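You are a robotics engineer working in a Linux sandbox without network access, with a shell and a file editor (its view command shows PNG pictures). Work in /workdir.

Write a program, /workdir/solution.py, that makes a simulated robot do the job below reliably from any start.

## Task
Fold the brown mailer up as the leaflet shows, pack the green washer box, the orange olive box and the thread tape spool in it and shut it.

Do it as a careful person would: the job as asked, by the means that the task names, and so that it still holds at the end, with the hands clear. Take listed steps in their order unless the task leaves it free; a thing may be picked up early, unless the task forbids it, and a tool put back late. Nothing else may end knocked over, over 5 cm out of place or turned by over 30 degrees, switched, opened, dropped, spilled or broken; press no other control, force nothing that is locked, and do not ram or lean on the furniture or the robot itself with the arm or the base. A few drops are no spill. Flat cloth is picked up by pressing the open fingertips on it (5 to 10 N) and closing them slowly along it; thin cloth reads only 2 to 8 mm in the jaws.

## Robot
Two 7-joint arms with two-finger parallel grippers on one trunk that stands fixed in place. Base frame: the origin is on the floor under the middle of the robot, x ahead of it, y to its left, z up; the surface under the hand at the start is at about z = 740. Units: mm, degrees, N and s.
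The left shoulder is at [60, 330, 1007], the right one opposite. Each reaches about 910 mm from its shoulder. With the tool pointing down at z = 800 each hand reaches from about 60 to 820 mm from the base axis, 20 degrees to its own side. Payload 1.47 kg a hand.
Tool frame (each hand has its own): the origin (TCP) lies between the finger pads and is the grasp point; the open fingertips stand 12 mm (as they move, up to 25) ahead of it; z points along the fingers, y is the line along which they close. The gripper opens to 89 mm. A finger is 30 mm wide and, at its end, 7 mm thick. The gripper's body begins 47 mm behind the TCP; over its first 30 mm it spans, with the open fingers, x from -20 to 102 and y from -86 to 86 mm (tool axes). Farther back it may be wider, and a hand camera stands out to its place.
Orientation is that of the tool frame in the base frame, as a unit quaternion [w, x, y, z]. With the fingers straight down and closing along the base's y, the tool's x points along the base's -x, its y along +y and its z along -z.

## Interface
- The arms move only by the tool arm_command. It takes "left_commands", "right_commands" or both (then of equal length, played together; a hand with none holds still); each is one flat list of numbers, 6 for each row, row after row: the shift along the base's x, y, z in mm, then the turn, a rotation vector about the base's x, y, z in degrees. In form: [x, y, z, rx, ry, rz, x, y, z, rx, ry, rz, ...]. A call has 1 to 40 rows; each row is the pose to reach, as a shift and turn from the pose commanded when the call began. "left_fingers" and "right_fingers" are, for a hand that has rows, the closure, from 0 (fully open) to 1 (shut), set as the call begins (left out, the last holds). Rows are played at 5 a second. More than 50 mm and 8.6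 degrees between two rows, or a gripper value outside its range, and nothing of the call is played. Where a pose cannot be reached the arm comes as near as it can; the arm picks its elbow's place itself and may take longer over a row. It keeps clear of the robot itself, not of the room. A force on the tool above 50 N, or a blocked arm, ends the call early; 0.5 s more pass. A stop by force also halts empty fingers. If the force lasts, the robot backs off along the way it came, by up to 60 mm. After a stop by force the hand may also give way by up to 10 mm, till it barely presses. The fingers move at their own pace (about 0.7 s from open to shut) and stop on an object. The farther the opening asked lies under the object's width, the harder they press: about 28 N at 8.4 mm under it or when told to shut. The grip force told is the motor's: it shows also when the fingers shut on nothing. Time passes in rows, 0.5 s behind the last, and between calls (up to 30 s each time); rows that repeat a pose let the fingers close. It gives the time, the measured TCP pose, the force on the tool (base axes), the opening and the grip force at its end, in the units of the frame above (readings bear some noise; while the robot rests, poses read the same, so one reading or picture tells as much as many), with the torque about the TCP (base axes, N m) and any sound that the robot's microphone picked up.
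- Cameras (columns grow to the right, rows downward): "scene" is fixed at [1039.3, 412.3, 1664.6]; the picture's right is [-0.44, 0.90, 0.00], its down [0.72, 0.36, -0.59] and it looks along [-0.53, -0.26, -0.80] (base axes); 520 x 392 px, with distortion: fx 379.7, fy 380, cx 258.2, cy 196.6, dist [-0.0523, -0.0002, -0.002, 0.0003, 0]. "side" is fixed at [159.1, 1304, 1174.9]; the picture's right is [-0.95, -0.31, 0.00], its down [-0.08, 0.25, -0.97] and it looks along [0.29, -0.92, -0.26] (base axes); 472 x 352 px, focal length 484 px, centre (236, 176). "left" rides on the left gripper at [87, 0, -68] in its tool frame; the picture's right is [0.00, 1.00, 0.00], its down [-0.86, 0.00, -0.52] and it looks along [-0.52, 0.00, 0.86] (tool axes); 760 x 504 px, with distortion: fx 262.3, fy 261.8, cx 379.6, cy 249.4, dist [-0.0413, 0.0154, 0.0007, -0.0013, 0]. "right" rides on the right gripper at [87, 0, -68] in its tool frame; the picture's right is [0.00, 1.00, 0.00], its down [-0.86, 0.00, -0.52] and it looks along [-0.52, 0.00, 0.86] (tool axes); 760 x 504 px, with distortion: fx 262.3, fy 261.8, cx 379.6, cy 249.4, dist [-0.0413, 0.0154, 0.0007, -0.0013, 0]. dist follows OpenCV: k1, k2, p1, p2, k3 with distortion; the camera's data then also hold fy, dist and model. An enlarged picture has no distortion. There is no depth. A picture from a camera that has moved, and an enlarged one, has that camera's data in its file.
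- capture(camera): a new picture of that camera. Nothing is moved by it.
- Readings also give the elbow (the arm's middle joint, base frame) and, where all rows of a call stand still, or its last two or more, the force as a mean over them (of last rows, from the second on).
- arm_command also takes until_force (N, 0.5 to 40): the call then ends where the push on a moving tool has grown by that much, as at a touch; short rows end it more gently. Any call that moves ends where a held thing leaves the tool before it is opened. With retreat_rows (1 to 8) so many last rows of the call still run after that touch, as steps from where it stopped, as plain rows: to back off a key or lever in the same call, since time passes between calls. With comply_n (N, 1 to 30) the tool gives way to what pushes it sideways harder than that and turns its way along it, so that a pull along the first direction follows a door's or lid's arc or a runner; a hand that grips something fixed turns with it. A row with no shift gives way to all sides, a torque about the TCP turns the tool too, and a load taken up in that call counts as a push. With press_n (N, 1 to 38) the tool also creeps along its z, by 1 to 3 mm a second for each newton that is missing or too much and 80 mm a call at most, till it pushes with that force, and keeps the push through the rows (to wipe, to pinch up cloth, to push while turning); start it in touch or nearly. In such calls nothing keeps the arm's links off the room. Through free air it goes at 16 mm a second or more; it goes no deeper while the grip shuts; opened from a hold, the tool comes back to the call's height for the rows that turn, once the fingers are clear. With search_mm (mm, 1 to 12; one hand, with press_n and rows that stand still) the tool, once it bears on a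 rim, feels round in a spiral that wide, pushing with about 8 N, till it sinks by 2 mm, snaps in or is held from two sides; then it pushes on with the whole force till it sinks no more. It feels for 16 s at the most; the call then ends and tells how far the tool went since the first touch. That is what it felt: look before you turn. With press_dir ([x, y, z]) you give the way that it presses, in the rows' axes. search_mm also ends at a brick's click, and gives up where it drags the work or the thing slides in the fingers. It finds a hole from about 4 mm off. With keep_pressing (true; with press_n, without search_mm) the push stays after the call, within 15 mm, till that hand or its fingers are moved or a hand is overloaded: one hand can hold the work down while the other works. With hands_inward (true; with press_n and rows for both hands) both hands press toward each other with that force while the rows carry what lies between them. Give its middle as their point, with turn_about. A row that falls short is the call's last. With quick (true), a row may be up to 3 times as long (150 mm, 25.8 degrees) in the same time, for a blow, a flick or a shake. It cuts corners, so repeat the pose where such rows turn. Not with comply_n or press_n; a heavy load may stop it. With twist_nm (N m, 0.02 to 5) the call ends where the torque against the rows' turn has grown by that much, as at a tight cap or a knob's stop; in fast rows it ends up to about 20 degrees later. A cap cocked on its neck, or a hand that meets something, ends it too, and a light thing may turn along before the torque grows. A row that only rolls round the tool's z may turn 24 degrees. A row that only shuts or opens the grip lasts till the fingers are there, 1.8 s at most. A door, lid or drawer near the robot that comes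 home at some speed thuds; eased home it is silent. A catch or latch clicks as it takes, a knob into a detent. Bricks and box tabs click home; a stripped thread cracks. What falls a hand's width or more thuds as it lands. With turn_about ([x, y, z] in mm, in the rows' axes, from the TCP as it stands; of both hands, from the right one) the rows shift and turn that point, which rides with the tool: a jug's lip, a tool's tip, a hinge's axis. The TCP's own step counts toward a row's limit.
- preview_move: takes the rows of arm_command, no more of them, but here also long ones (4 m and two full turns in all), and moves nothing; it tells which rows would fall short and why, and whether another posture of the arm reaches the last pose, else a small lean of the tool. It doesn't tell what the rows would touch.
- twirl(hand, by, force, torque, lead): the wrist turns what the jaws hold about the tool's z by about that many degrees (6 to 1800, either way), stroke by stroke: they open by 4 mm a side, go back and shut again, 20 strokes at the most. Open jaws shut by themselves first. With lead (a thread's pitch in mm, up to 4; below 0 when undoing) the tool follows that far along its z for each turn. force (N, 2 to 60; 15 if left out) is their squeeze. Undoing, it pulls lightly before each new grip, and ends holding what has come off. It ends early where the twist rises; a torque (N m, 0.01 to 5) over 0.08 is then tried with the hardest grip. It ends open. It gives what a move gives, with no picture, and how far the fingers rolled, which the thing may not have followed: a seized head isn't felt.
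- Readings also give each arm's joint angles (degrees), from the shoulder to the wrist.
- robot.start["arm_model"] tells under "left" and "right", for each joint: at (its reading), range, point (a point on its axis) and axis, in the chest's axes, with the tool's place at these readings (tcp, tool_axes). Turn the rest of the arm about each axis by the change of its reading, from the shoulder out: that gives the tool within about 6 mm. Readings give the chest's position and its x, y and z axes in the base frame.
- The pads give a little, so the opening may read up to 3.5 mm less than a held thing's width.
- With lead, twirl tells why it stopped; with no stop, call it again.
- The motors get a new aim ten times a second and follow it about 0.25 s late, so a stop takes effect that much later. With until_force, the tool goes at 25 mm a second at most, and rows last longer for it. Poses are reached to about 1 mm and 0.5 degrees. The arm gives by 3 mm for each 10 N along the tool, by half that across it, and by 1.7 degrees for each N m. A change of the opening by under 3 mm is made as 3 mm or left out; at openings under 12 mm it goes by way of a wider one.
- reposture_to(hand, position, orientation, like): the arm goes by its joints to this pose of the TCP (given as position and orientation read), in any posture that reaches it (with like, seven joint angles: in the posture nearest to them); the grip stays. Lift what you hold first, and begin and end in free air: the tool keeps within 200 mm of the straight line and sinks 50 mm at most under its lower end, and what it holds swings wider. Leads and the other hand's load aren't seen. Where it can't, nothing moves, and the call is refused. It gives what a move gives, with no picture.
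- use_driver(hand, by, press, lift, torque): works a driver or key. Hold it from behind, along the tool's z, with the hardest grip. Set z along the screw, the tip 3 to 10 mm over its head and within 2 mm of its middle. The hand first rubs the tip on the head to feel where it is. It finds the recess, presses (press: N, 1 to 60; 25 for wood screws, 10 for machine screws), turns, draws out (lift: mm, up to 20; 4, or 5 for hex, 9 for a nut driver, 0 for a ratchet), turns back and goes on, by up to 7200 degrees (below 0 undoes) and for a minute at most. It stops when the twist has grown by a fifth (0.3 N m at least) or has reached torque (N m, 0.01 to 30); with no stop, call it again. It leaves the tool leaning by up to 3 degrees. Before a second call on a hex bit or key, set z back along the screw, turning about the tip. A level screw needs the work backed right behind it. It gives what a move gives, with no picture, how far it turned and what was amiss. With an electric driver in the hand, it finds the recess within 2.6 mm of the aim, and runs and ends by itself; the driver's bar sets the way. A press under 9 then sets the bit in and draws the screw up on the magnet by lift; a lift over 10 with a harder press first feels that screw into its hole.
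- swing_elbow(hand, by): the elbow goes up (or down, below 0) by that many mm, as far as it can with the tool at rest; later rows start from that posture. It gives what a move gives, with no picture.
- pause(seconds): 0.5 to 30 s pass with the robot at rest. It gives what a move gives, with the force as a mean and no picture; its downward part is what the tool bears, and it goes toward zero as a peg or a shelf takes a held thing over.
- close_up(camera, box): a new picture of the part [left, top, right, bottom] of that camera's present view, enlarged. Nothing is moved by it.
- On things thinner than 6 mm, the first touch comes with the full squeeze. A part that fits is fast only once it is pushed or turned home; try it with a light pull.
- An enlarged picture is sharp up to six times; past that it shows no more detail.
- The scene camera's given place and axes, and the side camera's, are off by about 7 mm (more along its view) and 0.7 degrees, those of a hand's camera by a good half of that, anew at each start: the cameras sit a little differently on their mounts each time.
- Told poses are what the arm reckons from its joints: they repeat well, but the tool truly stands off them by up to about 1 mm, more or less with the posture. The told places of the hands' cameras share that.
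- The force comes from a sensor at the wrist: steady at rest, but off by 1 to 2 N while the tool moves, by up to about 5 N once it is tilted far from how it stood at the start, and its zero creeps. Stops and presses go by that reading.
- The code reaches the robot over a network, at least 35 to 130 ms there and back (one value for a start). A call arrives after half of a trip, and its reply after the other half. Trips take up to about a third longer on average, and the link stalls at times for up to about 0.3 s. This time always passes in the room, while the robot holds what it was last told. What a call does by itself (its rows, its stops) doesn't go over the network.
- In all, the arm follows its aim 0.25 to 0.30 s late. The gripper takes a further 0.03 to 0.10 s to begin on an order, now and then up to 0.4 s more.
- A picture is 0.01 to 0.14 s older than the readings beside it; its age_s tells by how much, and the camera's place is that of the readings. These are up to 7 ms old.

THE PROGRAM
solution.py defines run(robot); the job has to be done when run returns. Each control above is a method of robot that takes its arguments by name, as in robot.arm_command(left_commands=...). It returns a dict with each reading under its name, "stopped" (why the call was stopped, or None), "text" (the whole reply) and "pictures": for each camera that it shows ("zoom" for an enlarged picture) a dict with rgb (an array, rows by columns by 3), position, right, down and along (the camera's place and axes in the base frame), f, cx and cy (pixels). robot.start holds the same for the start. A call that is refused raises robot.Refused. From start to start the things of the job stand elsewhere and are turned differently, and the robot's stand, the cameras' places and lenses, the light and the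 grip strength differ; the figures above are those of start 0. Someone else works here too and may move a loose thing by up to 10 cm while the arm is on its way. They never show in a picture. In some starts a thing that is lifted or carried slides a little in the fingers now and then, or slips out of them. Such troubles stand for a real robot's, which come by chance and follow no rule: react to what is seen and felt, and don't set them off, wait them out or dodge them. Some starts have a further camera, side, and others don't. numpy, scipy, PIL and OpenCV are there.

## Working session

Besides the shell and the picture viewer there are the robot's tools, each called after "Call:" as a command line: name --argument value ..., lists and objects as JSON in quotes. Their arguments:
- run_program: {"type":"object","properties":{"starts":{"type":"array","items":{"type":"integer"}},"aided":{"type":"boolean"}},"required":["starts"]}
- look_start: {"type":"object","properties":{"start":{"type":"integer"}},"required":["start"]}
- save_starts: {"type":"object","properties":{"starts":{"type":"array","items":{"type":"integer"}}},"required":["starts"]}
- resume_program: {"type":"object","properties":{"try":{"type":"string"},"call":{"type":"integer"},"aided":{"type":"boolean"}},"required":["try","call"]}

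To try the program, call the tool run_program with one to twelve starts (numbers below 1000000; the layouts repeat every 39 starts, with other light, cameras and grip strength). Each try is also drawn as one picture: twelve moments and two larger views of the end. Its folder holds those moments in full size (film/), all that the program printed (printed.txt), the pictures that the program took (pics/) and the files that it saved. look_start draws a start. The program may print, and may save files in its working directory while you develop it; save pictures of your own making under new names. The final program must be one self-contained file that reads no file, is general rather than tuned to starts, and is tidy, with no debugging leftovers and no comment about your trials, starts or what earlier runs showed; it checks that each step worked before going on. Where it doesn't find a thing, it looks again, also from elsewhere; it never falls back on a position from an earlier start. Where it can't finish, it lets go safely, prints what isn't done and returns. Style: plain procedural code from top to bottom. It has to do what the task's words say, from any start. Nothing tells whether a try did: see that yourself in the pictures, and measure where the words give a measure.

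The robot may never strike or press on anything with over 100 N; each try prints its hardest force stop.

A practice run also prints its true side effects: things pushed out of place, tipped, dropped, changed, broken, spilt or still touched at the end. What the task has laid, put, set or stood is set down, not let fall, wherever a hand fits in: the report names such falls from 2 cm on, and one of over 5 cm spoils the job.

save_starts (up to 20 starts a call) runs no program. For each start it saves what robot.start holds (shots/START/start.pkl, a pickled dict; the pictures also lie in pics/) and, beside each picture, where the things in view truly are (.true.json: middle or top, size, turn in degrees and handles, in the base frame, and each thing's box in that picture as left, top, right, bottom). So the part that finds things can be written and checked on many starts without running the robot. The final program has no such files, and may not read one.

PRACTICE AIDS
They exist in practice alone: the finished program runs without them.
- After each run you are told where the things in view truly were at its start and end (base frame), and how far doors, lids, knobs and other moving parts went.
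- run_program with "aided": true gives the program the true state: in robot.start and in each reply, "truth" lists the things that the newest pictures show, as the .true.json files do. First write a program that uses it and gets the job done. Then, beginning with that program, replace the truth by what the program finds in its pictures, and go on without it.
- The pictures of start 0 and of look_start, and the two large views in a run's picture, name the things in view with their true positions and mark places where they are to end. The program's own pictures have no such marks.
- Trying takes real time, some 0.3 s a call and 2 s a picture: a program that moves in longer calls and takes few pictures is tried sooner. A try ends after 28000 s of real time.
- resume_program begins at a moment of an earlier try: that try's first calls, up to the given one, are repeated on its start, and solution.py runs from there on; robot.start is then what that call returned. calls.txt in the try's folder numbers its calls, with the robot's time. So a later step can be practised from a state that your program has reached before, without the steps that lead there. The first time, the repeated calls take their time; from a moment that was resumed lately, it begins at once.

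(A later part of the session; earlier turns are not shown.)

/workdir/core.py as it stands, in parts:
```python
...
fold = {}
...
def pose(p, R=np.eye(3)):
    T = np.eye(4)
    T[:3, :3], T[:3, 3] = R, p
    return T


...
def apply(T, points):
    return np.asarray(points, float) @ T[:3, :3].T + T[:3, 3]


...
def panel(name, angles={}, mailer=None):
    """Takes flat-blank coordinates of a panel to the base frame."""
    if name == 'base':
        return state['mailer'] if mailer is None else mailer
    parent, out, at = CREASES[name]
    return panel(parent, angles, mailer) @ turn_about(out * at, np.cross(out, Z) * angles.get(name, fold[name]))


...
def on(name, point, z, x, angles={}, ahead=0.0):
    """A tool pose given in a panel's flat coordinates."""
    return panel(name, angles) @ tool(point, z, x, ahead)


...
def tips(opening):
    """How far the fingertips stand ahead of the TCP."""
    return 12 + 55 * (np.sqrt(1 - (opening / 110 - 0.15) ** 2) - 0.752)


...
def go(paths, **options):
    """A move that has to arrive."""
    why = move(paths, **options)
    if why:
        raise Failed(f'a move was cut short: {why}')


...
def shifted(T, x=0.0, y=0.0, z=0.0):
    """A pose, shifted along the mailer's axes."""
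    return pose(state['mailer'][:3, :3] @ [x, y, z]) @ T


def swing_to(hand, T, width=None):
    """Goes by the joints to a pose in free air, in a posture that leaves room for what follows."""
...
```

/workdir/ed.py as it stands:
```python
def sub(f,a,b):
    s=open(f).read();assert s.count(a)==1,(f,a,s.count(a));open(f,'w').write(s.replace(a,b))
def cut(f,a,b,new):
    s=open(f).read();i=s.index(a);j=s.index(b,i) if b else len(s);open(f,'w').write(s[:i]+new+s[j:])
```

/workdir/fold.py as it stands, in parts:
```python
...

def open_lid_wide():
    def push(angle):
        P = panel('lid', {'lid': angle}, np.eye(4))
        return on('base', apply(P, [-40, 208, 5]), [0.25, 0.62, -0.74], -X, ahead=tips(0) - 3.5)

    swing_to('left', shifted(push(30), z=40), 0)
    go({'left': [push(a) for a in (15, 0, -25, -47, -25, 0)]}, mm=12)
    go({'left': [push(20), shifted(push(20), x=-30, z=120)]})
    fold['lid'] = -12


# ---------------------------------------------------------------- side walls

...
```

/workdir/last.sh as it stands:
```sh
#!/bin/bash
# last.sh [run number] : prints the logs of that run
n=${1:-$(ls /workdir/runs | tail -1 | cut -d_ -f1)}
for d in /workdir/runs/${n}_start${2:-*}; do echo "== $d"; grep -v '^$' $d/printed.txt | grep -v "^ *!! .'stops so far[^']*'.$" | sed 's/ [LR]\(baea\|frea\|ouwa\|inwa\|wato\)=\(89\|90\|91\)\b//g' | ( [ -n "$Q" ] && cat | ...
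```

```bash
cd /workdir && python3 - <<'E'
from ed import *
cut('fold.py','def open_lid_wide',"    fold['lid'] = -12",'''def open_lid_wide():
    """Bends the lid back, out of the hands' way."""
    def push(angle):
        point = apply(panel('lid', {'lid': angle}, np.eye(4)), [-45, 218, 2])
        return on('base', point, [0.2, 0.38, -0.9], -Y, ahead=tips(0) - 3.5) @ pose(13 * X)

    clear = shifted(push(20), x=-60, z=100)
    swing_to('left', clear, 0)
    go({'left': push(20)})
    go({'left': [push(a) for a in (0, -25, -47, -25, 0)]}, mm=12)
    go({'left': [push(20), clear]})
''')
E
./mk.sh core.py see.py lay.py fold.py dbg.py e9.py; export OMP_NUM_THREADS=1; (python3 fake.py 7 -q -c --open_lid_wide --roll_side > o1 2>&1 &); python3 fake.py 16 -q -c --open_lid_wide --roll_side > o2 2>&1; sleep 5; grep 'stick\|FAIL\|IK\|Error\|swing .*|' o2 o1| cut -c1-170
```

```text
o2:sticks 885.0 0.0
o2:sticks 897.0 0.0
o2:FAILED the lid does not stay shut
o1:sticks 839.0 0.0
o1:sticks 833.0 0.0
o1:FAILED the lid does not stay shut
```

Call:
run_program --starts '[16,7,0,28,20,2,12,38]' --aided true

```text
start 16: the program ran to its end; ended at 716 s after 366 calls; force stops 0; side effects: none; picture: runs/039_start16/film.png
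truly, at the start (base frame, mm): brown mailer middle [484.0, 11.0, 741.0], turned -81.0 degrees; green washer box middle [501.0, 378.0, 748.0], turned 117.0 degrees; brown mailer inside top [488.0, 11.0, 743.0], turned -81.0 degrees; orange olive box middle [654.0, 259.0, 748.0], turned 175.0 degrees; thread tape spool middle [534.0, -312.0, 748.0], turned 70.0 degrees; brown mailer right front ear middle [414.0, -118.0, 741.0], turned to -0.0 degrees (shut 90.0, open 0.0); brown mailer front wall middle [394.0, -4.0, 741.0], turned to 0.0 degrees (shut 90.0, open 0.0); brown mailer right outer wall middle [505.0, -116.0, 741.0], turned to -0.0 degrees (shut 90.0, open 0.0); brown mailer left inner wall middle [451.0, 211.0, 741.0], turned to 0.0 degrees (shut 90.0, open 0.0); brown mailer left wall top middle [457.0, 174.0, 741.0], turned to 0.0 degrees (shut 90.0, open 0.0); brown mailer right wall top middle [511.0, -153.0, 741.0], turned to 0.0 degrees (shut 90.0, open 0.0); brown mailer left outer wall middle [463.0, 137.0, 741.0], turned to -0.0 degrees (shut 90.0, open 0.0); brown mailer left front ear middle [376.0, 109.0, 741.0], turned to -0.0 degrees (shut 90.0, open 0.0); brown mailer right inner wall middle [517.0, -190.0, 741.0], turned to 0.0 degrees (shut 90.0, open 0.0); brown mailer left back ear middle [553.0, 139.0, 741.0], turned to 0.0 degrees (shut 90.0, open 0.0); brown mailer right back ear middle [591.0, -88.0, 741.0], turned to 0.0 degrees (shut 90.0, open 0.0)
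truly, at the end (base frame, mm): brown mailer middle [424.0, -2.0, 741.0], turned -89.0 degrees; green washer box middle [453.0, -14.0, 751.0], turned -88.0 degrees; brown mailer inside top [428.0, -2.0, 743.0], turned -89.0 degrees; orange olive box middle [410.0, 43.0, 751.0], turned 2.0 degrees; thread tape spool middle [406.0, -27.0, 751.0], turned 159.0 degrees; brown mailer left wall top middle [422.0, 88.0, 811.0], turned to 88.2 degrees (shut 90.0, open 0.0); brown mailer left outer wall middle [422.0, 91.0, 776.0], turned to 89.6 degrees (shut 90.0, open 0.0); brown mailer left front ear middle [390.0, 87.0, 775.0], turned to 89.5 degrees (shut 90.0, open 0.0); brown mailer left lid wing middle [424.0, 80.0, 783.0], turned to 89.1 degrees (shut 90.0, open 0.0); brown mailer left inner wall middle [422.0, 84.0, 777.0], turned to 91.2 degrees (shut 90.0, open 0.0); brown mailer left back ear middle [453.0, 89.0, 774.0], turned to 89.5 degrees (shut 90.0, open 0.0); brown mailer right wall top middle [426.0, -92.0, 811.0], turned to 88.9 degrees (shut 90.0, open 0.0); brown mailer right lid wing middle [427.0, -84.0, 783.0], turned to 89.1 degrees (shut 90.0, open 0.0); brown mailer right outer wall middle [426.0, -96.0, 776.0], turned to 89.6 degrees (shut 90.0, open 0.0); brown mailer right front ear middle [394.0, -93.0, 775.0], turned to 89.5 degrees (shut 90.0, open 0.0); brown mailer right inner wall middle [426.0, -88.0, 777.0], turned to 90.5 degrees (shut 90.0, open 0.0)
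truly, parts that move: brown mailer right front ear turns from 90 (shut) to 0 (open) degrees: -0 at the start, -1.4 to 156.1 on the way, 89.5 at the end; brown mailer front wall turns from 90 (shut) to 0 (open) degrees: 0 at the start, -0.3 to 136.1 on the way, 89.2 at the end; brown mailer right outer wall turns from 90 (shut) to 0 (open) degrees: -0 at the start, -0 to 90.4 on the way, 89.6 at the end; brown mailer left inner wall turns from 90 (shut) to 0 (open) degrees: 0 at the start, 0 to 110.2 on the way, 91.2 at the end; brown mailer left wall top turns from 90 (shut) to 0 (open) degrees: 0 at the start, 0 to 98.3 on the way, 88.2 at the end; brown mailer right wall top turns from 90 (shut) to 0 (open) degrees: 0 at the start, 0 to 99.4 on the way, 88.9 at the end; brown mailer left outer wall turns from 90 (shut) to 0 (open) degrees: -0 at the start, -0 to 90.4 on the way, 89.6 at the end; brown mailer left front ear turns from 90 (shut) to 0 (open) degrees: -0 at the start, -1.4 to 155.3 on the way, 89.5 at the end

start 7: the program ran to its end; ended at 750 s after 374 calls; force stops 0; side effects: none; picture: runs/039_start7/film.png
truly, at the start (base frame, mm): brown mailer middle [558.0, 92.0, 741.0], turned -106.0 degrees; green washer box middle [809.0, 293.0, 748.0], turned 95.0 degrees; brown mailer inside top [562.0, 91.0, 743.0], turned -106.0 degrees; orange olive box middle [702.0, 380.0, 748.0], turned -108.0 degrees; thread tape spool middle [635.0, -369.0, 748.0], turned 66.0 degrees; brown mailer right front ear middle [440.0, 6.0, 741.0], turned to -0.0 degrees (shut 90.0, open 0.0); brown mailer right inner wall middle [502.0, -104.0, 741.0], turned to 0.0 degrees (shut 90.0, open 0.0); brown mailer right wall top middle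 [512.0, -68.0, 741.0], turned to 0.0 degrees (shut 90.0, open 0.0); brown mailer right outer wall middle [523.0, -31.0, 741.0], turned to -0.0 degrees (shut 90.0, open 0.0); brown mailer left front ear middle [503.0, 227.0, 741.0], turned to -0.0 degrees (shut 90.0, open 0.0); brown mailer front wall middle [470.0, 117.0, 741.0], turned to 0.0 degrees (shut 90.0, open 0.0); brown mailer right back ear middle [612.0, -43.0, 741.0], turned to 0.0 degrees (shut 90.0, open 0.0); brown mailer left outer wall middle [593.0, 215.0, 741.0], turned to -0.0 degrees (shut 90.0, open 0.0); brown mailer left wall top middle [603.0, 251.0, 741.0], turned to 0.0 degrees (shut 90.0, open 0.0); brown mailer left inner wall middle [613.0, 287.0, 741.0], turned to 0.0 degrees (shut 90.0, open 0.0); brown mailer back wall middle [645.0, 67.0, 741.0], turned to -0.0 degrees (shut 90.0, open 0.0)
truly, at the end (base frame, mm): brown mailer middle [488.0, -44.0, 741.0], turned -98.0 degrees; green washer box middle [520.0, -60.0, 751.0], turned -98.0 degrees; brown mailer inside top [492.0, -44.0, 743.0], turned -98.0 degrees; orange olive box middle [482.0, 3.0, 751.0], turned 172.0 degrees; thread tape spool middle [468.0, -62.0, 751.0], turned 151.0 degrees; brown mailer left wall top middle [501.0, 46.0, 811.0], turned to 88.2 degrees (shut 90.0, open 0.0); brown mailer left outer wall middle [501.0, 49.0, 776.0], turned to 89.6 degrees (shut 90.0, open 0.0); brown mailer left lid wing middle [501.0, 38.0, 783.0], turned to 89.1 degrees (shut 90.0, open 0.0); brown mailer left front ear middle [469.0, 50.0, 775.0], turned to 89.5 degrees (shut 90.0, open 0.0); brown mailer left inner wall middle [500.0, 42.0, 777.0], turned to 91.2 degrees (shut 90.0, open 0.0); brown mailer left back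 ear middle [531.0, 41.0, 774.0], turned to 89.5 degrees (shut 90.0, open 0.0); brown mailer right wall top middle [474.0, -133.0, 811.0], turned to 88.5 degrees (shut 90.0, open 0.0); brown mailer right lid wing middle [477.0, -125.0, 783.0], turned to 89.1 degrees (shut 90.0, open 0.0); brown mailer right outer wall middle [474.0, -136.0, 776.0], turned to 89.6 degrees (shut 90.0, open 0.0); brown mailer right inner wall middle [475.0, -129.0, 777.0], turned to 90.9 degrees (shut 90.0, open 0.0); brown mailer right front ear middle [443.0, -128.0, 775.0], turned to 89.5 degrees (shut 90.0, open 0.0)
truly, parts that move: brown mailer right front ear turns from 90 (shut) to 0 (open) degrees: -0 at the start, -1.7 to 154.2 on the way, 89.5 at the end; brown mailer right inner wall turns from 90 (shut) to 0 (open) degrees: 0 at the start, 0 to 108.8 on the way, 90.9 at the end; brown mailer right wall top turns from 90 (shut) to 0 (open) degrees: 0 at the start, 0 to 99.4 on the way, 88.5 at the end; brown mailer right outer wall turns from 90 (shut) to 0 (open) degrees: -0 at the start, -0 to 90.4 on the way, 89.6 at the end; brown mailer left front ear turns from 90 (shut) to 0 (open) degrees: -0 at the start, -1.7 to 155.1 on the way, 89.5 at the end; brown mailer front wall turns from 90 (shut) to 0 (open) degrees: 0 at the start, -0.3 to 136.5 on the way, 89.3 at the end; brown mailer right back ear turns from 90 (shut) to 0 (open) degrees: 0 at the start, -1.2 to 143.6 on the way, 89.5 at the end; brown mailer left outer wall turns from 90 (shut) to 0 (open) degrees: -0 at the start, -0 to 90.4 on the way, 89.6 at the end

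start 0: the program ran to its end; ended at 713 s after 373 calls; force stops 0; side effects: none; picture: runs/039_start0/film.png
truly, at the start (base frame, mm): brown mailer middle [509.0, 78.0, 741.0], turned -107.0 degrees; green washer box middle [501.0, 472.0, 748.0], turned 45.0 degrees; brown mailer inside top [513.0, 76.0, 743.0], turned -107.0 degrees; orange olive box middle [632.0, 449.0, 748.0], turned 24.0 degrees; thread tape spool middle [474.0, -310.0, 748.0], turned 113.0 degrees; brown mailer right outer wall middle [471.0, -45.0, 741.0], turned to -0.0 degrees (shut 90.0, open 0.0); brown mailer right wall top middle [460.0, -81.0, 741.0], turned to 0.0 degrees (shut 90.0, open 0.0); brown mailer right front ear middle [390.0, -6.0, 741.0], turned to -0.0 degrees (shut 90.0, open 0.0); brown mailer right inner wall middle [449.0, -117.0, 741.0], turned to 0.0 degrees (shut 90.0, open 0.0); brown mailer right back ear middle [561.0, -59.0, 741.0], turned to 0.0 degrees (shut 90.0, open 0.0); brown mailer front wall middle [422.0, 104.0, 741.0], turned to 0.0 degrees (shut 90.0, open 0.0); brown mailer back wall middle [596.0, 51.0, 741.0], turned to -0.0 degrees (shut 90.0, open 0.0); brown mailer left inner wall middle [569.0, 272.0, 741.0], turned to 0.0 degrees (shut 90.0, open 0.0); brown mailer left wall top middle [558.0, 236.0, 741.0], turned to 0.0 degrees (shut 90.0, open 0.0); brown mailer right lid wing middle [650.0, -78.0, 741.0], turned to 0.0 degrees (shut 90.0, open 0.0); brown mailer left front ear middle [457.0, 214.0, 741.0], turned to -0.0 degrees (shut 90.0, open 0.0)
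truly, at the end (base frame, mm): brown mailer middle [436.0, -14.0, 741.0], turned -92.0 degrees; green washer box middle [464.0, -28.0, 751.0], turned -92.0 degrees; brown mailer inside top [440.0, -15.0, 743.0], turned -92.0 degrees; orange olive box middle [424.0, 31.0, 751.0], turned 177.0 degrees; thread tape spool middle [418.0, -35.0, 751.0], turned -158.0 degrees; brown mailer left wall top middle [439.0, 76.0, 811.0], turned to 88.7 degrees (shut 90.0, open 0.0); brown mailer left outer wall middle [440.0, 79.0, 776.0], turned to 89.6 degrees (shut 90.0, open 0.0); brown mailer left lid wing middle [440.0, 68.0, 783.0], turned to 89.1 degrees (shut 90.0, open 0.0); brown mailer left front ear middle [408.0, 77.0, 775.0], turned to 89.5 degrees (shut 90.0, open 0.0); brown mailer left inner wall middle [439.0, 72.0, 777.0], turned to 90.7 degrees (shut 90.0, open 0.0); brown mailer left back ear middle [470.0, 74.0, 774.0], turned to 89.5 degrees (shut 90.0, open 0.0); brown mailer right wall top middle [432.0, -105.0, 811.0], turned to 88.5 degrees (shut 90.0, open 0.0); brown mailer right lid wing middle [433.0, -97.0, 783.0], turned to 89.1 degrees (shut 90.0, open 0.0); brown mailer right outer wall middle [432.0, -108.0, 776.0], turned to 89.6 degrees (shut 90.0, open 0.0); brown mailer right inner wall middle [432.0, -101.0, 777.0], turned to 90.9 degrees (shut 90.0, open 0.0); brown mailer right front ear middle [400.0, -103.0, 775.0], turned to 89.5 degrees (shut 90.0, open 0.0)
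truly, parts that move: brown mailer right outer wall turns from 90 (shut) to 0 (open) degrees: -0 at the start, -0 to 90.4 on the way, 89.6 at the end; brown mailer right wall top turns from 90 (shut) to 0 (open) degrees: 0 at the start, 0 to 99.4 on the way, 88.5 at the end; brown mailer right front ear turns from 90 (shut) to 0 (open) degrees: -0 at the start, -1.7 to 153.4 on the way, 89.5 at the end; brown mailer right inner wall turns from 90 (shut) to 0 (open) degrees: 0 at the start, 0 to 107.2 on the way, 90.9 at the end; brown mailer right back ear turns from 90 (shut) to 0 (open) degrees: 0 at the start, -1.2 to 141.7 on the way, 89.5 at the end; brown mailer front wall turns from 90 (shut) to 0 (open) degrees: 0 at the start, -0.9 to 136.4 on the way, 89.2 at the end; brown mailer back wall turns from 90 (shut) to 0 (open) degrees: -0 at the start, -0 to 115.8 on the way, 90.6 at the end; brown mailer left inner wall turns from 90 (shut) to 0 (open) degrees: 0 at the start, 0 to 110.4 on the way, 90.7 at the end

start 28: the program ran to its end; ended at 856 s after 429 calls; force stops 0; side effects: none; picture: runs/039_start28/film.png
truly, at the start (base frame, mm): brown mailer middle [545.0, 220.0, 741.0], turned 129.0 degrees; green washer box middle [326.0, 439.0, 748.0], turned -103.0 degrees; brown mailer inside top [542.0, 218.0, 743.0], turned 129.0 degrees; orange olive box middle [500.0, 411.0, 748.0], turned -65.0 degrees; thread tape spool middle [585.0, -235.0, 748.0], turned 35.0 degrees; brown mailer right inner wall middle [418.0, 378.0, 741.0], turned to 0.0 degrees (shut 90.0, open 0.0); brown mailer right wall top middle [441.0, 349.0, 741.0], turned to 0.0 degrees (shut 90.0, open 0.0); brown mailer right outer wall middle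 [465.0, 320.0, 741.0], turned to -0.0 degrees (shut 90.0, open 0.0); brown mailer right back ear middle [403.0, 253.0, 741.0], turned to 0.0 degrees (shut 90.0, open 0.0); brown mailer right front ear middle [543.0, 366.0, 741.0], turned to -0.0 degrees (shut 90.0, open 0.0); brown mailer tuck flap middle [338.0, 53.0, 741.0], turned to -0.0 degrees (shut 90.0, open 0.0); brown mailer lid middle [405.0, 107.0, 741.0], turned to -0.0 degrees (shut 90.0, open 0.0); brown mailer left lid wing middle [473.0, 23.0, 741.0], turned to 0.0 degrees (shut 90.0, open 0.0); brown mailer right lid wing middle [337.0, 190.0, 741.0], turned to 0.0 degrees (shut 90.0, open 0.0); brown mailer back wall middle [474.0, 163.0, 741.0], turned to -0.0 degrees (shut 90.0, open 0.0); brown mailer left back ear middle [548.0, 74.0, 741.0], turned to 0.0 degrees (shut 90.0, open 0.0)
truly, at the end (base frame, mm): brown mailer middle [416.0, -1.0, 741.0], turned -90.0 degrees; green washer box middle [449.0, -12.0, 751.0], turned 90.0 degrees; brown mailer inside top [420.0, -1.0, 743.0], turned -90.0 degrees; orange olive box middle [402.0, 44.0, 751.0], turned 179.0 degrees; thread tape spool middle [397.0, -23.0, 751.0], turned 120.0 degrees; brown mailer left wall top middle [416.0, 90.0, 811.0], turned to 89.9 degrees (shut 90.0, open 0.0); brown mailer left outer wall middle [416.0, 93.0, 776.0], turned to 89.6 degrees (shut 90.0, open 0.0); brown mailer left lid wing middle [417.0, 82.0, 784.0], turned to 89.1 degrees (shut 90.0, open 0.0); brown mailer left front ear middle [385.0, 90.0, 775.0], turned to 89.5 degrees (shut 90.0, open 0.0); brown mailer left inner wall middle [416.0, 86.0, 777.0], turned to 89.5 degrees (shut 90.0, open 0.0); brown mailer left back ear middle [447.0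, 89.0, 774.0], turned to 89.5 degrees (shut 90.0, open 0.0); brown mailer right wall top middle [416.0, -91.0, 811.0], turned to 89.1 degrees (shut 90.0, open 0.0); brown mailer right lid wing middle [417.0, -83.0, 784.0], turned to 89.1 degrees (shut 90.0, open 0.0); brown mailer right outer wall middle [416.0, -94.0, 776.0], turned to 89.6 degrees (shut 90.0, open 0.0); brown mailer right front ear middle [384.0, -91.0, 775.0], turned to 89.5 degrees (shut 90.0, open 0.0); brown mailer right inner wall middle [416.0, -87.0, 777.0], turned to 90.3 degrees (shut 90.0, open 0.0)
truly, parts that move: brown mailer right inner wall turns from 90 (shut) to 0 (open) degrees: 0 at the start, 0 to 109.1 on the way, 90.3 at the end; brown mailer right wall top turns from 90 (shut) to 0 (open) degrees: 0 at the start, 0 to 99.3 on the way, 89.1 at the end; brown mailer right outer wall turns from 90 (shut) to 0 (open) degrees: -0 at the start, -0.1 to 90.4 on the way, 89.6 at the end; brown mailer right back ear turns from 90 (shut) to 0 (open) degrees: 0 at the start, -1.2 to 143.3 on the way, 89.5 at the end; brown mailer right front ear turns from 90 (shut) to 0 (open) degrees: -0 at the start, -1.6 to 157 on the way, 89.5 at the end; brown mailer tuck flap turns from 90 (shut) to 0 (open) degrees: -0 at the start, -0.3 to 110.9 on the way, 89.7 at the end; brown mailer lid turns from 90 (shut) to 0 (open) degrees: -0 at the start, -16.6 to 89.9 on the way, 89.9 at the end; brown mailer left lid wing turns from 90 (shut) to 0 (open) degrees: 0 at the start, -0.3 to 165.1 on the way, 89.1 at the end

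start 20: the program ran to its end; ended at 729 s after 370 calls; force stops 0; side effects: none; picture: runs/039_start20/film.png
truly, at the start (base frame, mm): brown mailer middle [497.0, -89.0, 741.0], turned -114.0 degrees; green washer box middle [398.0, 117.0, 748.0], turned 96.0 degrees; brown mailer inside top [501.0, -90.0, 743.0], turned -114.0 degrees; orange olive box middle [623.0, 243.0, 748.0], turned -37.0 degrees; thread tape spool middle [436.0, -473.0, 748.0], turned -175.0 degrees; brown mailer right lid wing middle [619.0, -259.0, 741.0], turned to 0.0 degrees (shut 90.0, open 0.0); brown mailer right back ear middle [533.0, -230.0, 741.0], turned to 0.0 degrees (shut 90.0, open 0.0); brown mailer lid middle [662.0, -161.0, 741.0], turned to -0.0 degrees (shut 90.0, open 0.0); brown mailer left front ear middle [461.0, 53.0, 741.0], turned to -0.0 degrees (shut 90.0, open 0.0); brown mailer back wall middle [581.0, -125.0, 741.0], turned to -0.0 degrees (shut 90.0, open 0.0); brown mailer tuck flap middle [741.0, -195.0, 741.0], turned to -0.0 degrees (shut 90.0, open 0.0); brown mailer right outer wall middle [446.0, -206.0, 741.0], turned to -0.0 degrees (shut 90.0, open 0.0); brown mailer right wall top middle [431.0, -241.0, 741.0], turned to 0.0 degrees (shut 90.0, open 0.0); brown mailer right inner wall middle [416.0, -275.0, 741.0], turned to 0.0 degrees (shut 90.0, open 0.0); brown mailer left wall top middle [563.0, 64.0, 741.0], turned to 0.0 degrees (shut 90.0, open 0.0); brown mailer left inner wall middle [578.0, 98.0, 741.0], turned to 0.0 degrees (shut 90.0, open 0.0)
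truly, at the end (base frame, mm): brown mailer middle [419.0, 0.0, 741.0], turned -90.0 degrees; green washer box middle [448.0, -12.0, 751.0], turned -88.0 degrees; brown mailer inside top [423.0, 0.0, 743.0], turned -90.0 degrees; orange olive box middle [405.0, 47.0, 751.0], turned 179.0 degrees; thread tape spool middle [402.0, -23.0, 751.0], turned -64.0 degrees; brown mailer left wall top middle [419.0, 90.0, 811.0], turned to 88.8 degrees (shut 90.0, open 0.0); brown mailer left outer wall middle [419.0, 93.0, 776.0], turned to 89.6 degrees (shut 90.0, open 0.0); brown mailer left lid wing middle [420.0, 82.0, 784.0], turned to 89.1 degrees (shut 90.0, open 0.0); brown mailer left front ear middle [387.0, 90.0, 775.0], turned to 89.5 degrees (shut 90.0, open 0.0); brown mailer left inner wall middle [419.0, 86.0, 777.0], turned to 90.6 degrees (shut 90.0, open 0.0); brown mailer left back ear middle [450.0, 90.0, 774.0], turned to 89.5 degrees (shut 90.0, open 0.0); brown mailer right wall top middle [419.0, -91.0, 811.0], turned to 88.9 degrees (shut 90.0, open 0.0); brown mailer right lid wing middle [419.0, -83.0, 784.0], turned to 89.4 degrees (shut 90.0, open 0.0); brown mailer right outer wall middle [419.0, -94.0, 776.0], turned to 89.6 degrees (shut 90.0, open 0.0); brown mailer right inner wall middle [419.0, -87.0, 777.0], turned to 90.5 degrees (shut 90.0, open 0.0); brown mailer right front ear middle [387.0, -90.0, 775.0], turned to 89.5 degrees (shut 90.0, open 0.0)
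truly, parts that move: brown mailer right lid wing turns from 90 (shut) to 0 (open) degrees: 0 at the start, -0.3 to 167.9 on the way, 89.4 at the end; brown mailer right back ear turns from 90 (shut) to 0 (open) degrees: 0 at the start, -1.2 to 143.4 on the way, 89.5 at the end; brown mailer lid turns from 90 (shut) to 0 (open) degrees: -0 at the start, -16.7 to 89.6 on the way, 89.6 at the end; brown mailer left front ear turns from 90 (shut) to 0 (open) degrees: -0 at the start, -2.4 to 160.3 on the way, 89.5 at the end; brown mailer back wall turns from 90 (shut) to 0 (open) degrees: -0 at the start, -0 to 116.8 on the way, 90.7 at the end; brown mailer tuck flap turns from 90 (shut) to 0 (open) degrees: -0 at the start, -0.9 to 110.2 on the way, 90.1 at the end; brown mailer right outer wall turns from 90 (shut) to 0 (open) degrees: -0 at the start, -0 to 90.4 on the way, 89.6 at the end; brown mailer right wall top turns from 90 (shut) to 0 (open) degrees: 0 at the start, 0 to 99.4 on the way, 88.9 at the end

start 2: the program ran to its end; ended at 707 s after 375 calls; force stops 0; side effects: none; picture: runs/039_start2/film.png
truly, at the start (base frame, mm): brown mailer middle [604.0, 66.0, 741.0], turned -24.0 degrees; green washer box middle [547.0, 474.0, 748.0], turned -161.0 degrees; brown mailer inside top [606.0, 70.0, 743.0], turned -24.0 degrees; orange olive box middle [464.0, 318.0, 748.0], turned -79.0 degrees; thread tape spool middle [490.0, -211.0, 748.0], turned -110.0 degrees; brown mailer left front ear middle [462.0, 32.0, 741.0], turned to -0.0 degrees (shut 90.0, open 0.0); brown mailer front wall middle [567.0, -17.0, 741.0], turned to 0.0 degrees (shut 90.0, open 0.0); brown mailer left outer wall middle [487.0, 119.0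, 741.0], turned to -0.0 degrees (shut 90.0, open 0.0); brown mailer left wall top middle [453.0, 134.0, 741.0], turned to 0.0 degrees (shut 90.0, open 0.0); brown mailer right front ear middle [672.0, -63.0, 741.0], turned to -0.0 degrees (shut 90.0, open 0.0); brown mailer left inner wall middle [419.0, 149.0, 741.0], turned to 0.0 degrees (shut 90.0, open 0.0); brown mailer left back ear middle [536.0, 195.0, 741.0], turned to 0.0 degrees (shut 90.0, open 0.0); brown mailer right outer wall middle [721.0, 13.0, 741.0], turned to -0.0 degrees (shut 90.0, open 0.0); brown mailer left lid wing middle [580.0, 274.0, 741.0], turned to 0.0 degrees (shut 90.0, open 0.0); brown mailer back wall middle [641.0, 149.0, 741.0], turned to -0.0 degrees (shut 90.0, open 0.0); brown mailer right wall top middle [755.0, -2.0, 741.0], turned to 0.0 degrees (shut 90.0, open 0.0)
truly, at the end (base frame, mm): brown mailer middle [438.0, -14.0, 741.0], turned -93.0 degrees; green washer box middle [472.0, -26.0, 751.0], turned 88.0 degrees; brown mailer inside top [442.0, -15.0, 743.0], turned -93.0 degrees; orange olive box middle [429.0, 34.0, 751.0], turned 178.0 degrees; thread tape spool middle [420.0, -34.0, 751.0], turned -32.0 degrees; brown mailer left wall top middle [443.0, 76.0, 811.0], turned to 89.0 degrees (shut 90.0, open 0.0); brown mailer left outer wall middle [443.0, 79.0, 776.0], turned to 89.6 degrees (shut 90.0, open 0.0); brown mailer left front ear middle [411.0, 77.0, 775.0], turned to 89.5 degrees (shut 90.0, open 0.0); brown mailer left lid wing middle [444.0, 68.0, 783.0], turned to 89.1 degrees (shut 90.0, open 0.0); brown mailer left inner wall middle [443.0, 72.0, 777.0], turned to 90.4 degrees (shut 90.0, open 0.0); brown mailer left back ear middle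 [474.0, 74.0, 774.0], turned to 89.5 degrees (shut 90.0, open 0.0); brown mailer right wall top middle [434.0, -104.0, 811.0], turned to 89.4 degrees (shut 90.0, open 0.0); brown mailer right outer wall middle [434.0, -108.0, 776.0], turned to 89.6 degrees (shut 90.0, open 0.0); brown mailer right lid wing middle [436.0, -96.0, 783.0], turned to 91.1 degrees (shut 90.0, open 0.0); brown mailer right front ear middle [402.0, -103.0, 775.0], turned to 89.5 degrees (shut 90.0, open 0.0); brown mailer right inner wall middle [434.0, -101.0, 777.0], turned to 90.0 degrees (shut 90.0, open 0.0)
truly, parts that move: brown mailer left front ear turns from 90 (shut) to 0 (open) degrees: -0 at the start, -1.6 to 155.9 on the way, 89.5 at the end; brown mailer front wall turns from 90 (shut) to 0 (open) degrees: 0 at the start, -1.2 to 136.2 on the way, 89.3 at the end; brown mailer left outer wall turns from 90 (shut) to 0 (open) degrees: -0 at the start, -0 to 90.4 on the way, 89.6 at the end; brown mailer left wall top turns from 90 (shut) to 0 (open) degrees: 0 at the start, 0 to 98.5 on the way, 89 at the end; brown mailer right front ear turns from 90 (shut) to 0 (open) degrees: -0 at the start, -1.5 to 155.1 on the way, 89.5 at the end; brown mailer left inner wall turns from 90 (shut) to 0 (open) degrees: 0 at the start, 0 to 110.1 on the way, 90.4 at the end; brown mailer left back ear turns from 90 (shut) to 0 (open) degrees: 0 at the start, -3.9 to 136 on the way, 89.5 at the end; brown mailer right outer wall turns from 90 (shut) to 0 (open) degrees: -0 at the start, -0 to 90.4 on the way, 89.6 at the end

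start 12: the program ran to its end; ended at 795 s after 422 calls; force stops 0; side effects: spares mailer on the floor; spare washers on the floor; spare tape on the floor; picture: runs/039_start12/film.png
truly, at the start (base frame, mm): brown mailer middle [640.0, -28.0, 741.0], turned 121.0 degrees; green washer box middle [444.0, 304.0, 748.0], turned 111.0 degrees; brown mailer inside top [637.0, -30.0, 743.0], turned 121.0 degrees; orange olive box middle [662.0, 274.0, 748.0], turned -108.0 degrees; thread tape spool middle [502.0, -292.0, 748.0], turned 83.0 degrees; brown mailer right inner wall middle [537.0, 147.0, 741.0], turned to 0.0 degrees (shut 90.0, open 0.0); brown mailer right wall top middle [556.0, 115.0, 741.0], turned to 0.0 degrees (shut 90.0, open 0.0); brown mailer tuck flap middle [411.0, -163.0, 741.0], turned to -0.0 degrees (shut 90.0, open 0.0); brown mailer lid middle [485.0, -119.0, 741.0], turned to -0.0 degrees (shut 90.0, open 0.0); brown mailer right outer wall middle [575.0, 83.0, 741.0], turned to -0.0 degrees (shut 90.0, open 0.0); brown mailer left lid wing middle [540.0, -212.0, 741.0], turned to 0.0 degrees (shut 90.0, open 0.0); brown mailer right front ear middle [659.0, 117.0, 741.0], turned to -0.0 degrees (shut 90.0, open 0.0); brown mailer right lid wing middle [430.0, -27.0, 741.0], turned to 0.0 degrees (shut 90.0, open 0.0); brown mailer right back ear middle [504.0, 26.0, 741.0], turned to 0.0 degrees (shut 90.0, open 0.0); brown mailer back wall middle [562.0, -74.0, 741.0], turned to -0.0 degrees (shut 90.0, open 0.0); brown mailer left back ear middle [621.0, -172.0, 741.0], turned to 0.0 degrees (shut 90.0, open 0.0)
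truly, at the end (base frame, mm): brown mailer middle [405.0, -52.0, 58.0], turned -66.0 degrees; green washer box middle [253.0, -77.0, 31.0], turned 138.0 degrees; brown mailer inside top [403.0, -53.0, 62.0], turned -66.0 degrees; orange olive box middle [350.0, -49.0, 11.0], turned 40.0 degrees; thread tape spool middle [305.0, -125.0, 8.0], turned -30.0 degrees
truly, parts that move: brown mailer right inner wall turns from 90 (shut) to 0 (open) degrees: 0 at the start, 0 to 106.9 on the way, 90 at the end; brown mailer right wall top turns from 90 (shut) to 0 (open) degrees: 0 at the start, 0 to 99.6 on the way, 89.4 at the end; brown mailer tuck flap turns from 90 (shut) to 0 (open) degrees: -0 at the start, -0 to 150.9 on the way, 70.9 at the end; brown mailer lid turns from 90 (shut) to 0 (open) degrees: -0 at the start, -18.1 to 19.6 on the way, -3.8 at the end; brown mailer right outer wall turns from 90 (shut) to 0 (open) degrees: -0 at the start, -0 to 90.4 on the way, 89.6 at the end; brown mailer left lid wing turns from 90 (shut) to 0 (open) degrees: 0 at the start, 0 to 129.5 on the way, 68.8 at the end; brown mailer right front ear turns from 90 (shut) to 0 (open) degrees: -0 at the start, -1.6 to 156 on the way, 89.5 at the end; brown mailer right lid wing turns from 90 (shut) to 0 (open) degrees: 0 at the start, -1 to 167.4 on the way, 89 at the end

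start 38: the program ran to its end; ended at 432 s after 229 calls; force stops 0; side effects: none; picture: runs/039_start38/film.png
truly, at the start (base frame, mm): brown mailer middle [545.0, 97.0, 741.0], turned -84.0 degrees; green washer box middle [799.0, 259.0, 748.0], turned 115.0 degrees; brown mailer inside top [549.0, 97.0, 743.0], turned -84.0 degrees; orange olive box middle [632.0, 382.0, 748.0], turned -143.0 degrees; thread tape spool middle [688.0, -271.0, 748.0], turned -86.0 degrees; brown mailer right front ear middle [467.0, -27.0, 741.0], turned to -0.0 degrees (shut 90.0, open 0.0); brown mailer left front ear middle [444.0, 203.0, 741.0], turned to -0.0 degrees (shut 90.0, open 0.0); brown mailer right inner wall middle [565.0, -105.0, 741.0], turned to 0.0 degrees (shut 90.0, open 0.0); brown mailer right wall top middle [561.0, -68.0, 741.0], turned to 0.0 degrees (shut 90.0, open 0.0); brown mailer right outer wall middle [558.0, -31.0, 741.0], turned to -0.0 degrees (shut 90.0, open 0.0); brown mailer left outer wall middle [532.0, 224.0, 741.0], turned to -0.0 degrees (shut 90.0, open 0.0); brown mailer left wall top middle [529.0, 262.0, 741.0], turned to 0.0 degrees (shut 90.0, open 0.0); brown mailer left inner wall middle [525.0, 299.0, 741.0], turned to 0.0 degrees (shut 90.0, open 0.0); brown mailer front wall middle [455.0, 88.0, 741.0], turned to 0.0 degrees (shut 90.0, open 0.0); brown mailer right back ear middle [646.0, -9.0, 741.0], turned to 0.0 degrees (shut 90.0, open 0.0); brown mailer left back ear middle [623.0, 220.0, 741.0], turned to 0.0 degrees (shut 90.0, open 0.0)
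truly, at the end (base frame, mm): brown mailer middle [494.0, 1.0, 741.0], turned -91.0 degrees; green washer box middle [665.0, 494.0, 748.0], turned 114.0 degrees; brown mailer inside top [498.0, 1.0, 743.0], turned -91.0 degrees; orange olive box middle [632.0, 382.0, 748.0], turned -143.0 degrees; thread tape spool middle [691.0, -344.0, 748.0], turned -92.0 degrees; brown mailer right lid wing middle [566.0, -107.0, 863.0], turned to -0.3 degrees (shut 90.0, open 0.0); brown mailer right wall top middle [493.0, -89.0, 811.0], turned to 89.7 degrees (shut 90.0, open 0.0); brown mailer right outer wall middle [493.0, -92.0, 776.0], turned to 89.6 degrees (shut 90.0, open 0.0); brown mailer tuck flap middle [591.0, 0.0, 946.0], turned to -0.0 degrees (shut 90.0, open 0.0); brown mailer right front ear middle [462.0, -89.0, 775.0], turned to 89.5 degrees (shut 90.0, open 0.0); brown mailer right inner wall middle [494.0, -85.0, 777.0], turned to 89.7 degrees (shut 90.0, open 0.0); brown mailer right back ear middle [525.0, -89.0, 775.0], turned to 89.5 degrees (shut 90.0, open 0.0); brown mailer lid middle [567.0, 1.0, 863.0], turned to -15.5 degrees (shut 90.0, open 0.0); brown mailer front wall middle [437.0, 2.0, 776.0], turned to 89.3 degrees (shut 90.0, open 0.0); brown mailer back wall middle [551.0, 1.0, 776.0], turned to 89.2 degrees (shut 90.0, open 0.0); brown mailer left wall top middle [495.0, 92.0, 811.0], turned to 89.7 degrees (shut 90.0, open 0.0)
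truly, parts that move: brown mailer right front ear turns from 90 (shut) to 0 (open) degrees: -0 at the start, -1.5 to 154.5 on the way, 89.5 at the end; brown mailer left front ear turns from 90 (shut) to 0 (open) degrees: -0 at the start, -1.5 to 155.3 on the way, 89.5 at the end; brown mailer right inner wall turns from 90 (shut) to 0 (open) degrees: 0 at the start, 0 to 107.7 on the way, 89.7 at the end; brown mailer right wall top turns from 90 (shut) to 0 (open) degrees: 0 at the start, 0 to 99.3 on the way, 89.7 at the end; brown mailer right outer wall turns from 90 (shut) to 0 (open) degrees: -0 at the start, -0.1 to 90.4 on the way, 89.6 at the end; brown mailer left outer wall turns from 90 (shut) to 0 (open) degrees: -0 at the start, -0 to 90.4 on the way, 89.6 at the end; brown mailer left wall top turns from 90 (shut) to 0 (open) degrees: 0 at the start, 0 to 99.1 on the way, 89.7 at the end; brown mailer left inner wall turns from 90 (shut) to 0 (open) degrees: 0 at the start, 0 to 109.3 on the way, 89.7 at the end
```

```bash
cd /workdir; cp core.py see.py lay.py fold.py bak/; W=210 ./last.sh 039 12 | sed -n '/^#close/,$p'; W=250 Q=1 ./last.sh 039 38 | sed -n '/^tray/,$p';  G='green|set down|grasped' ./last.sh 039 38 | head -12
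```

```text
#close call=300 t=552.0
@ mailer t=554.9 match 0.89 [441.2 2.6 -87.7] ERR [0.3 1.7 0.4] li=-18/-16
@ mailer t=558.5 match 0.89 [441.2 2.5 -87.8] ERR [0.5 1.6 0.5] li=-18/-16
grip t=563.3 | r tip [90. -15. 27.7] err [0. -0.1 -0.4] 0.2d F [-0.5 0.6 0.5] op 9.6
#tuck call=308 t=564.3
grip t=571.5 | l tip [-36.4 98.3 198.1] err [-0.1 0.2 -0.3] 0.1d F [-0.7 0.5 -1.] op 2.9
@ mailer t=587.4 match 0.85 [436.2 1.7 -86.8] ERR [0.8 1.4 1.] li=-19/-17 tufl=77
sweep ANG frwa=90 Lliwi=72 li=2 ([434.0, 0.0, 742.0], -87.0, 0)
sweep ANG frwa=90 Lliwi=130 li=-8 tufl=58 ([436.0, 0.0, 742.0], -88.0, 0)
hem t=605.4 | l tip [-44.1 44.9 124.7] err [2.7 -2. -1.6] 0.6d F [2.5 -1.9 -1.1] op 63.7
 !! ['stopped in row 8 (left hand): the held thing left the tool; the commanded pose is now the measured one']
@ mailer t=615.5 match 0.87 [435.6 2.3 -87.2] ERR [-0. 2.3 0.8] li=-11/-11 tufl=58
sticks 1285.0 0.0
grip t=628.5 | l tip [-89.5 -15.2 27.7] err [0.4 -0.2 -0.4] 0.4d F [0.9 -0.4 0.3] op 9.6
#wing2 call=341 t=633.3
@ mailer t=640.9 match 0.85 [439.9 -10.6 -92.1] ERR [2. 3.5 0.1] li=-12/-11 tufl=58
sweep ANG frwa=90 Lliwi=55 li=11 Rliwi=72 ([436.0, -14.0, 743.0], -93.0, 1)
sweep ANG frwa=90 Lliwi=56 Rliwi=139 tufl=57 ([438.0, -14.0, 742.0], -92.0, 0)
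hem t=660.5 | r tip [41.4 47.1 123.7] err [-0.6 -0.1 -0.3] 0.1d F [-1.7 0.3 0.4] op 14.1
@ mailer t=670.2 match 0.87 [441.3 -10.3 -92.] ERR [3.4 3.8 0.1] li=2/2 tufl=56/57
sticks 1038.0 0.0
wings ANG frwa=90 Lliwi=56 Lwato=88 li=2 Rliwi=89 tufl=57 ([438.0, -14.0, 741.0], -92.0, 0)
#shut call=361 t=674.2
@ mailer t=684.4 match 0.91 [439.6 -10.7 -91.9] ERR [1.6 3.3 0.4] li=2/2 tufl=56/57
rim t=695.1 | l tip [-100.8 -7.7 65.5] err [2.5 5.4 14.5] 1.5d F [-0.5 -0.7 24.6] op 52.5
 !! ['stopped in row 4 (left hand): the held thing left the tool; the commanded pose is now the measured one']
tucked t=712.5 | l tip [-104.9 -13.8 49.7] err [-1.3 -0.5 -0.8] 0.3d F [-0.5 0.8 0.] op 49.9 | r tip [40.2 -26.1 102.7] err [0. 0. 0.] 0.0d F [0.3 0.3 3.] op 41.6
tucked ANG bawa=91 Linwa=85 Lliwi=71 Lwato=95 li=20 Rliwi=89 tufl=144 ([393.0, -15.0, 742.0], -92.0, 4)
@ mailer t=725.6 match 0.66 [407.1 -15.3 -97.6] ERR [11.1 1.1 -5.7] li=10/1 OVERRIDE
end ANG Linwa=85 Lliwi=70 Lwato=95 Rliwi=89 tufl=83 ([396.0, -16.0, 741.0], -92.0, 0)
@ mailer t=731.7 match 0.90 [397.1 -12.8 -91.] ERR [1.1 3.5 0.9] li=2/1 tufl=83/83
rim t=742.7 | l tip [-100.7 -8. 65.4] err [2.8 5.5 13.9] 1.6d F [-0.6 -1. 23.7] op 52.8
 !! ['stopped in row 8 (left hand): the held thing left the tool; the commanded pose is now the measured one']
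tucked t=760.2 | l tip [-102.2 -17.6 60.8] err [1.3 -3.1 9.8] 1.9d F [-0.8 1.1 0.9] op 49.9 | r tip [40.9 -22.7 105.2] err [0. 0. 0.] 0.0d F [1. -0.8 3.9] op 40.6
tucked ANG bawa=91 Linwa=85 Lliwi=69 Lwato=95 li=19 Rliwi=89 tufl=151 ([381.0, -18.0, 742.0], -100.0, 15)
 !! ['heard: thud, thud']
 !! ['heard: thud']
@ mailer t=773.4 match 0.00 [397.1 -12.8 -91.] ERR [-7.9 39.2 -25.] li=2 OVERRIDE
end ANG ([405.0, -52.0, 58.0], -66.0, 90)
@ mailer t=783.0 match 0.00 [405. -52. -66.] ERR [0. 0. 0.] li=2 tufl=83 OVERRIDE
FAILED the hand found nothing to press on
end t=792.0 | l tip [-101.2 -7.5 54.8] err [-0.2 0.5 -0.2] 0.3d F [-0.3 0.3 0.3] op 49.9 | r tip [197.6 -15. 224.3] err [0.2 0.1 -0.5] 0.2d F [-0.3 0.7 0.1] op 80.3
failed ANG ([405.0, -52.0, 58.0], -66.0, 90)
tray ANG ([494.0, 1.0, 741.0], -91.0, 0)
#green washer box call=215 t=418.5
REFUSED t=425.0 | l tip [-199.8 -12.6 242.7] err [0.3 -0.6 -0.6] 0.3d F [-0.3 -0.5 -0.8] op 30.4 q [19 -6 -2 117 0 69 107]
REFUSED t=426.2 | l tip [-269.9 -12.9 278.4] err [0.2 -0.3 0.1] 0.3d F [0.2 -0.2 -0.2] op 30.4 q [15 -10 -6 115 -1 75 98]
REFUSED t=427.3 | l tip [-339.8 -13.1 313.5] err [0.3 0.2 0.2] 0.2d F [0.6 0.1 -0.6] op 30.4 q [11 -11 -11 110 -2 81 90]
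REFUSED t=428.5 | l tip [-410.1 -13.8 348.7] err [-0. 0.2 0.4] 0.2d F [0.5 0.3 -0.4] op 30.4 q [7 -9 -16 102 -2 87 81]
FAILED the left hand found no way to its next place
end t=429.6 | l tip [-480.5 -14.3 382.5] err [-0.4 0.2 -0.8] 0.2d F [-0. 0.3 -0.3] op 30.4 q [3 -4 -21 91 -1 93 71] | r tip [197.2 -14.9 224.2] err [-0.1 0.1 -0.3] 0.3d F [0.1 1. -0.5] op 79.5 q [11 -8 2 124 11 62 98]
failed ANG bawa=89 frwa=89 li=-16 ([494.0, 1.0, 741.0], -91.0, 0)
== /workdir/runs/039_start38
grasped t=29.6 | r tip [381. 105.1 2.6] err [-0. -0.4 -0.4] 0.3d F [-0.2 -0.3 0.5] op 52.0
set down t=37.7 | r tip [432.7 101.4 14.2] err [-0.1 0.1 0.1] 0.2d F [0.2 -0.4 0.7] op 0.0
@ green washer box t=46.7 | g [800 259 114] s0.67 ERR [1. 0.] -1
grasped t=52.1 | l tip [-136. 267.9 10.] err [0.4 0.4 0.4] 0.2d F [-0.2 0.1 1.1] op 62.1
set down t=62.0 | l tip [-384. 157.1 11.] err [0.2 0.2 0.4] 0.1d F [-0. -0.1 -0.2] op 62.1
@ green washer box t=65.0 | g [667 494 112] s0.66 ERR [2. 0.] -2
#green washer box call=215 t=418.5
```

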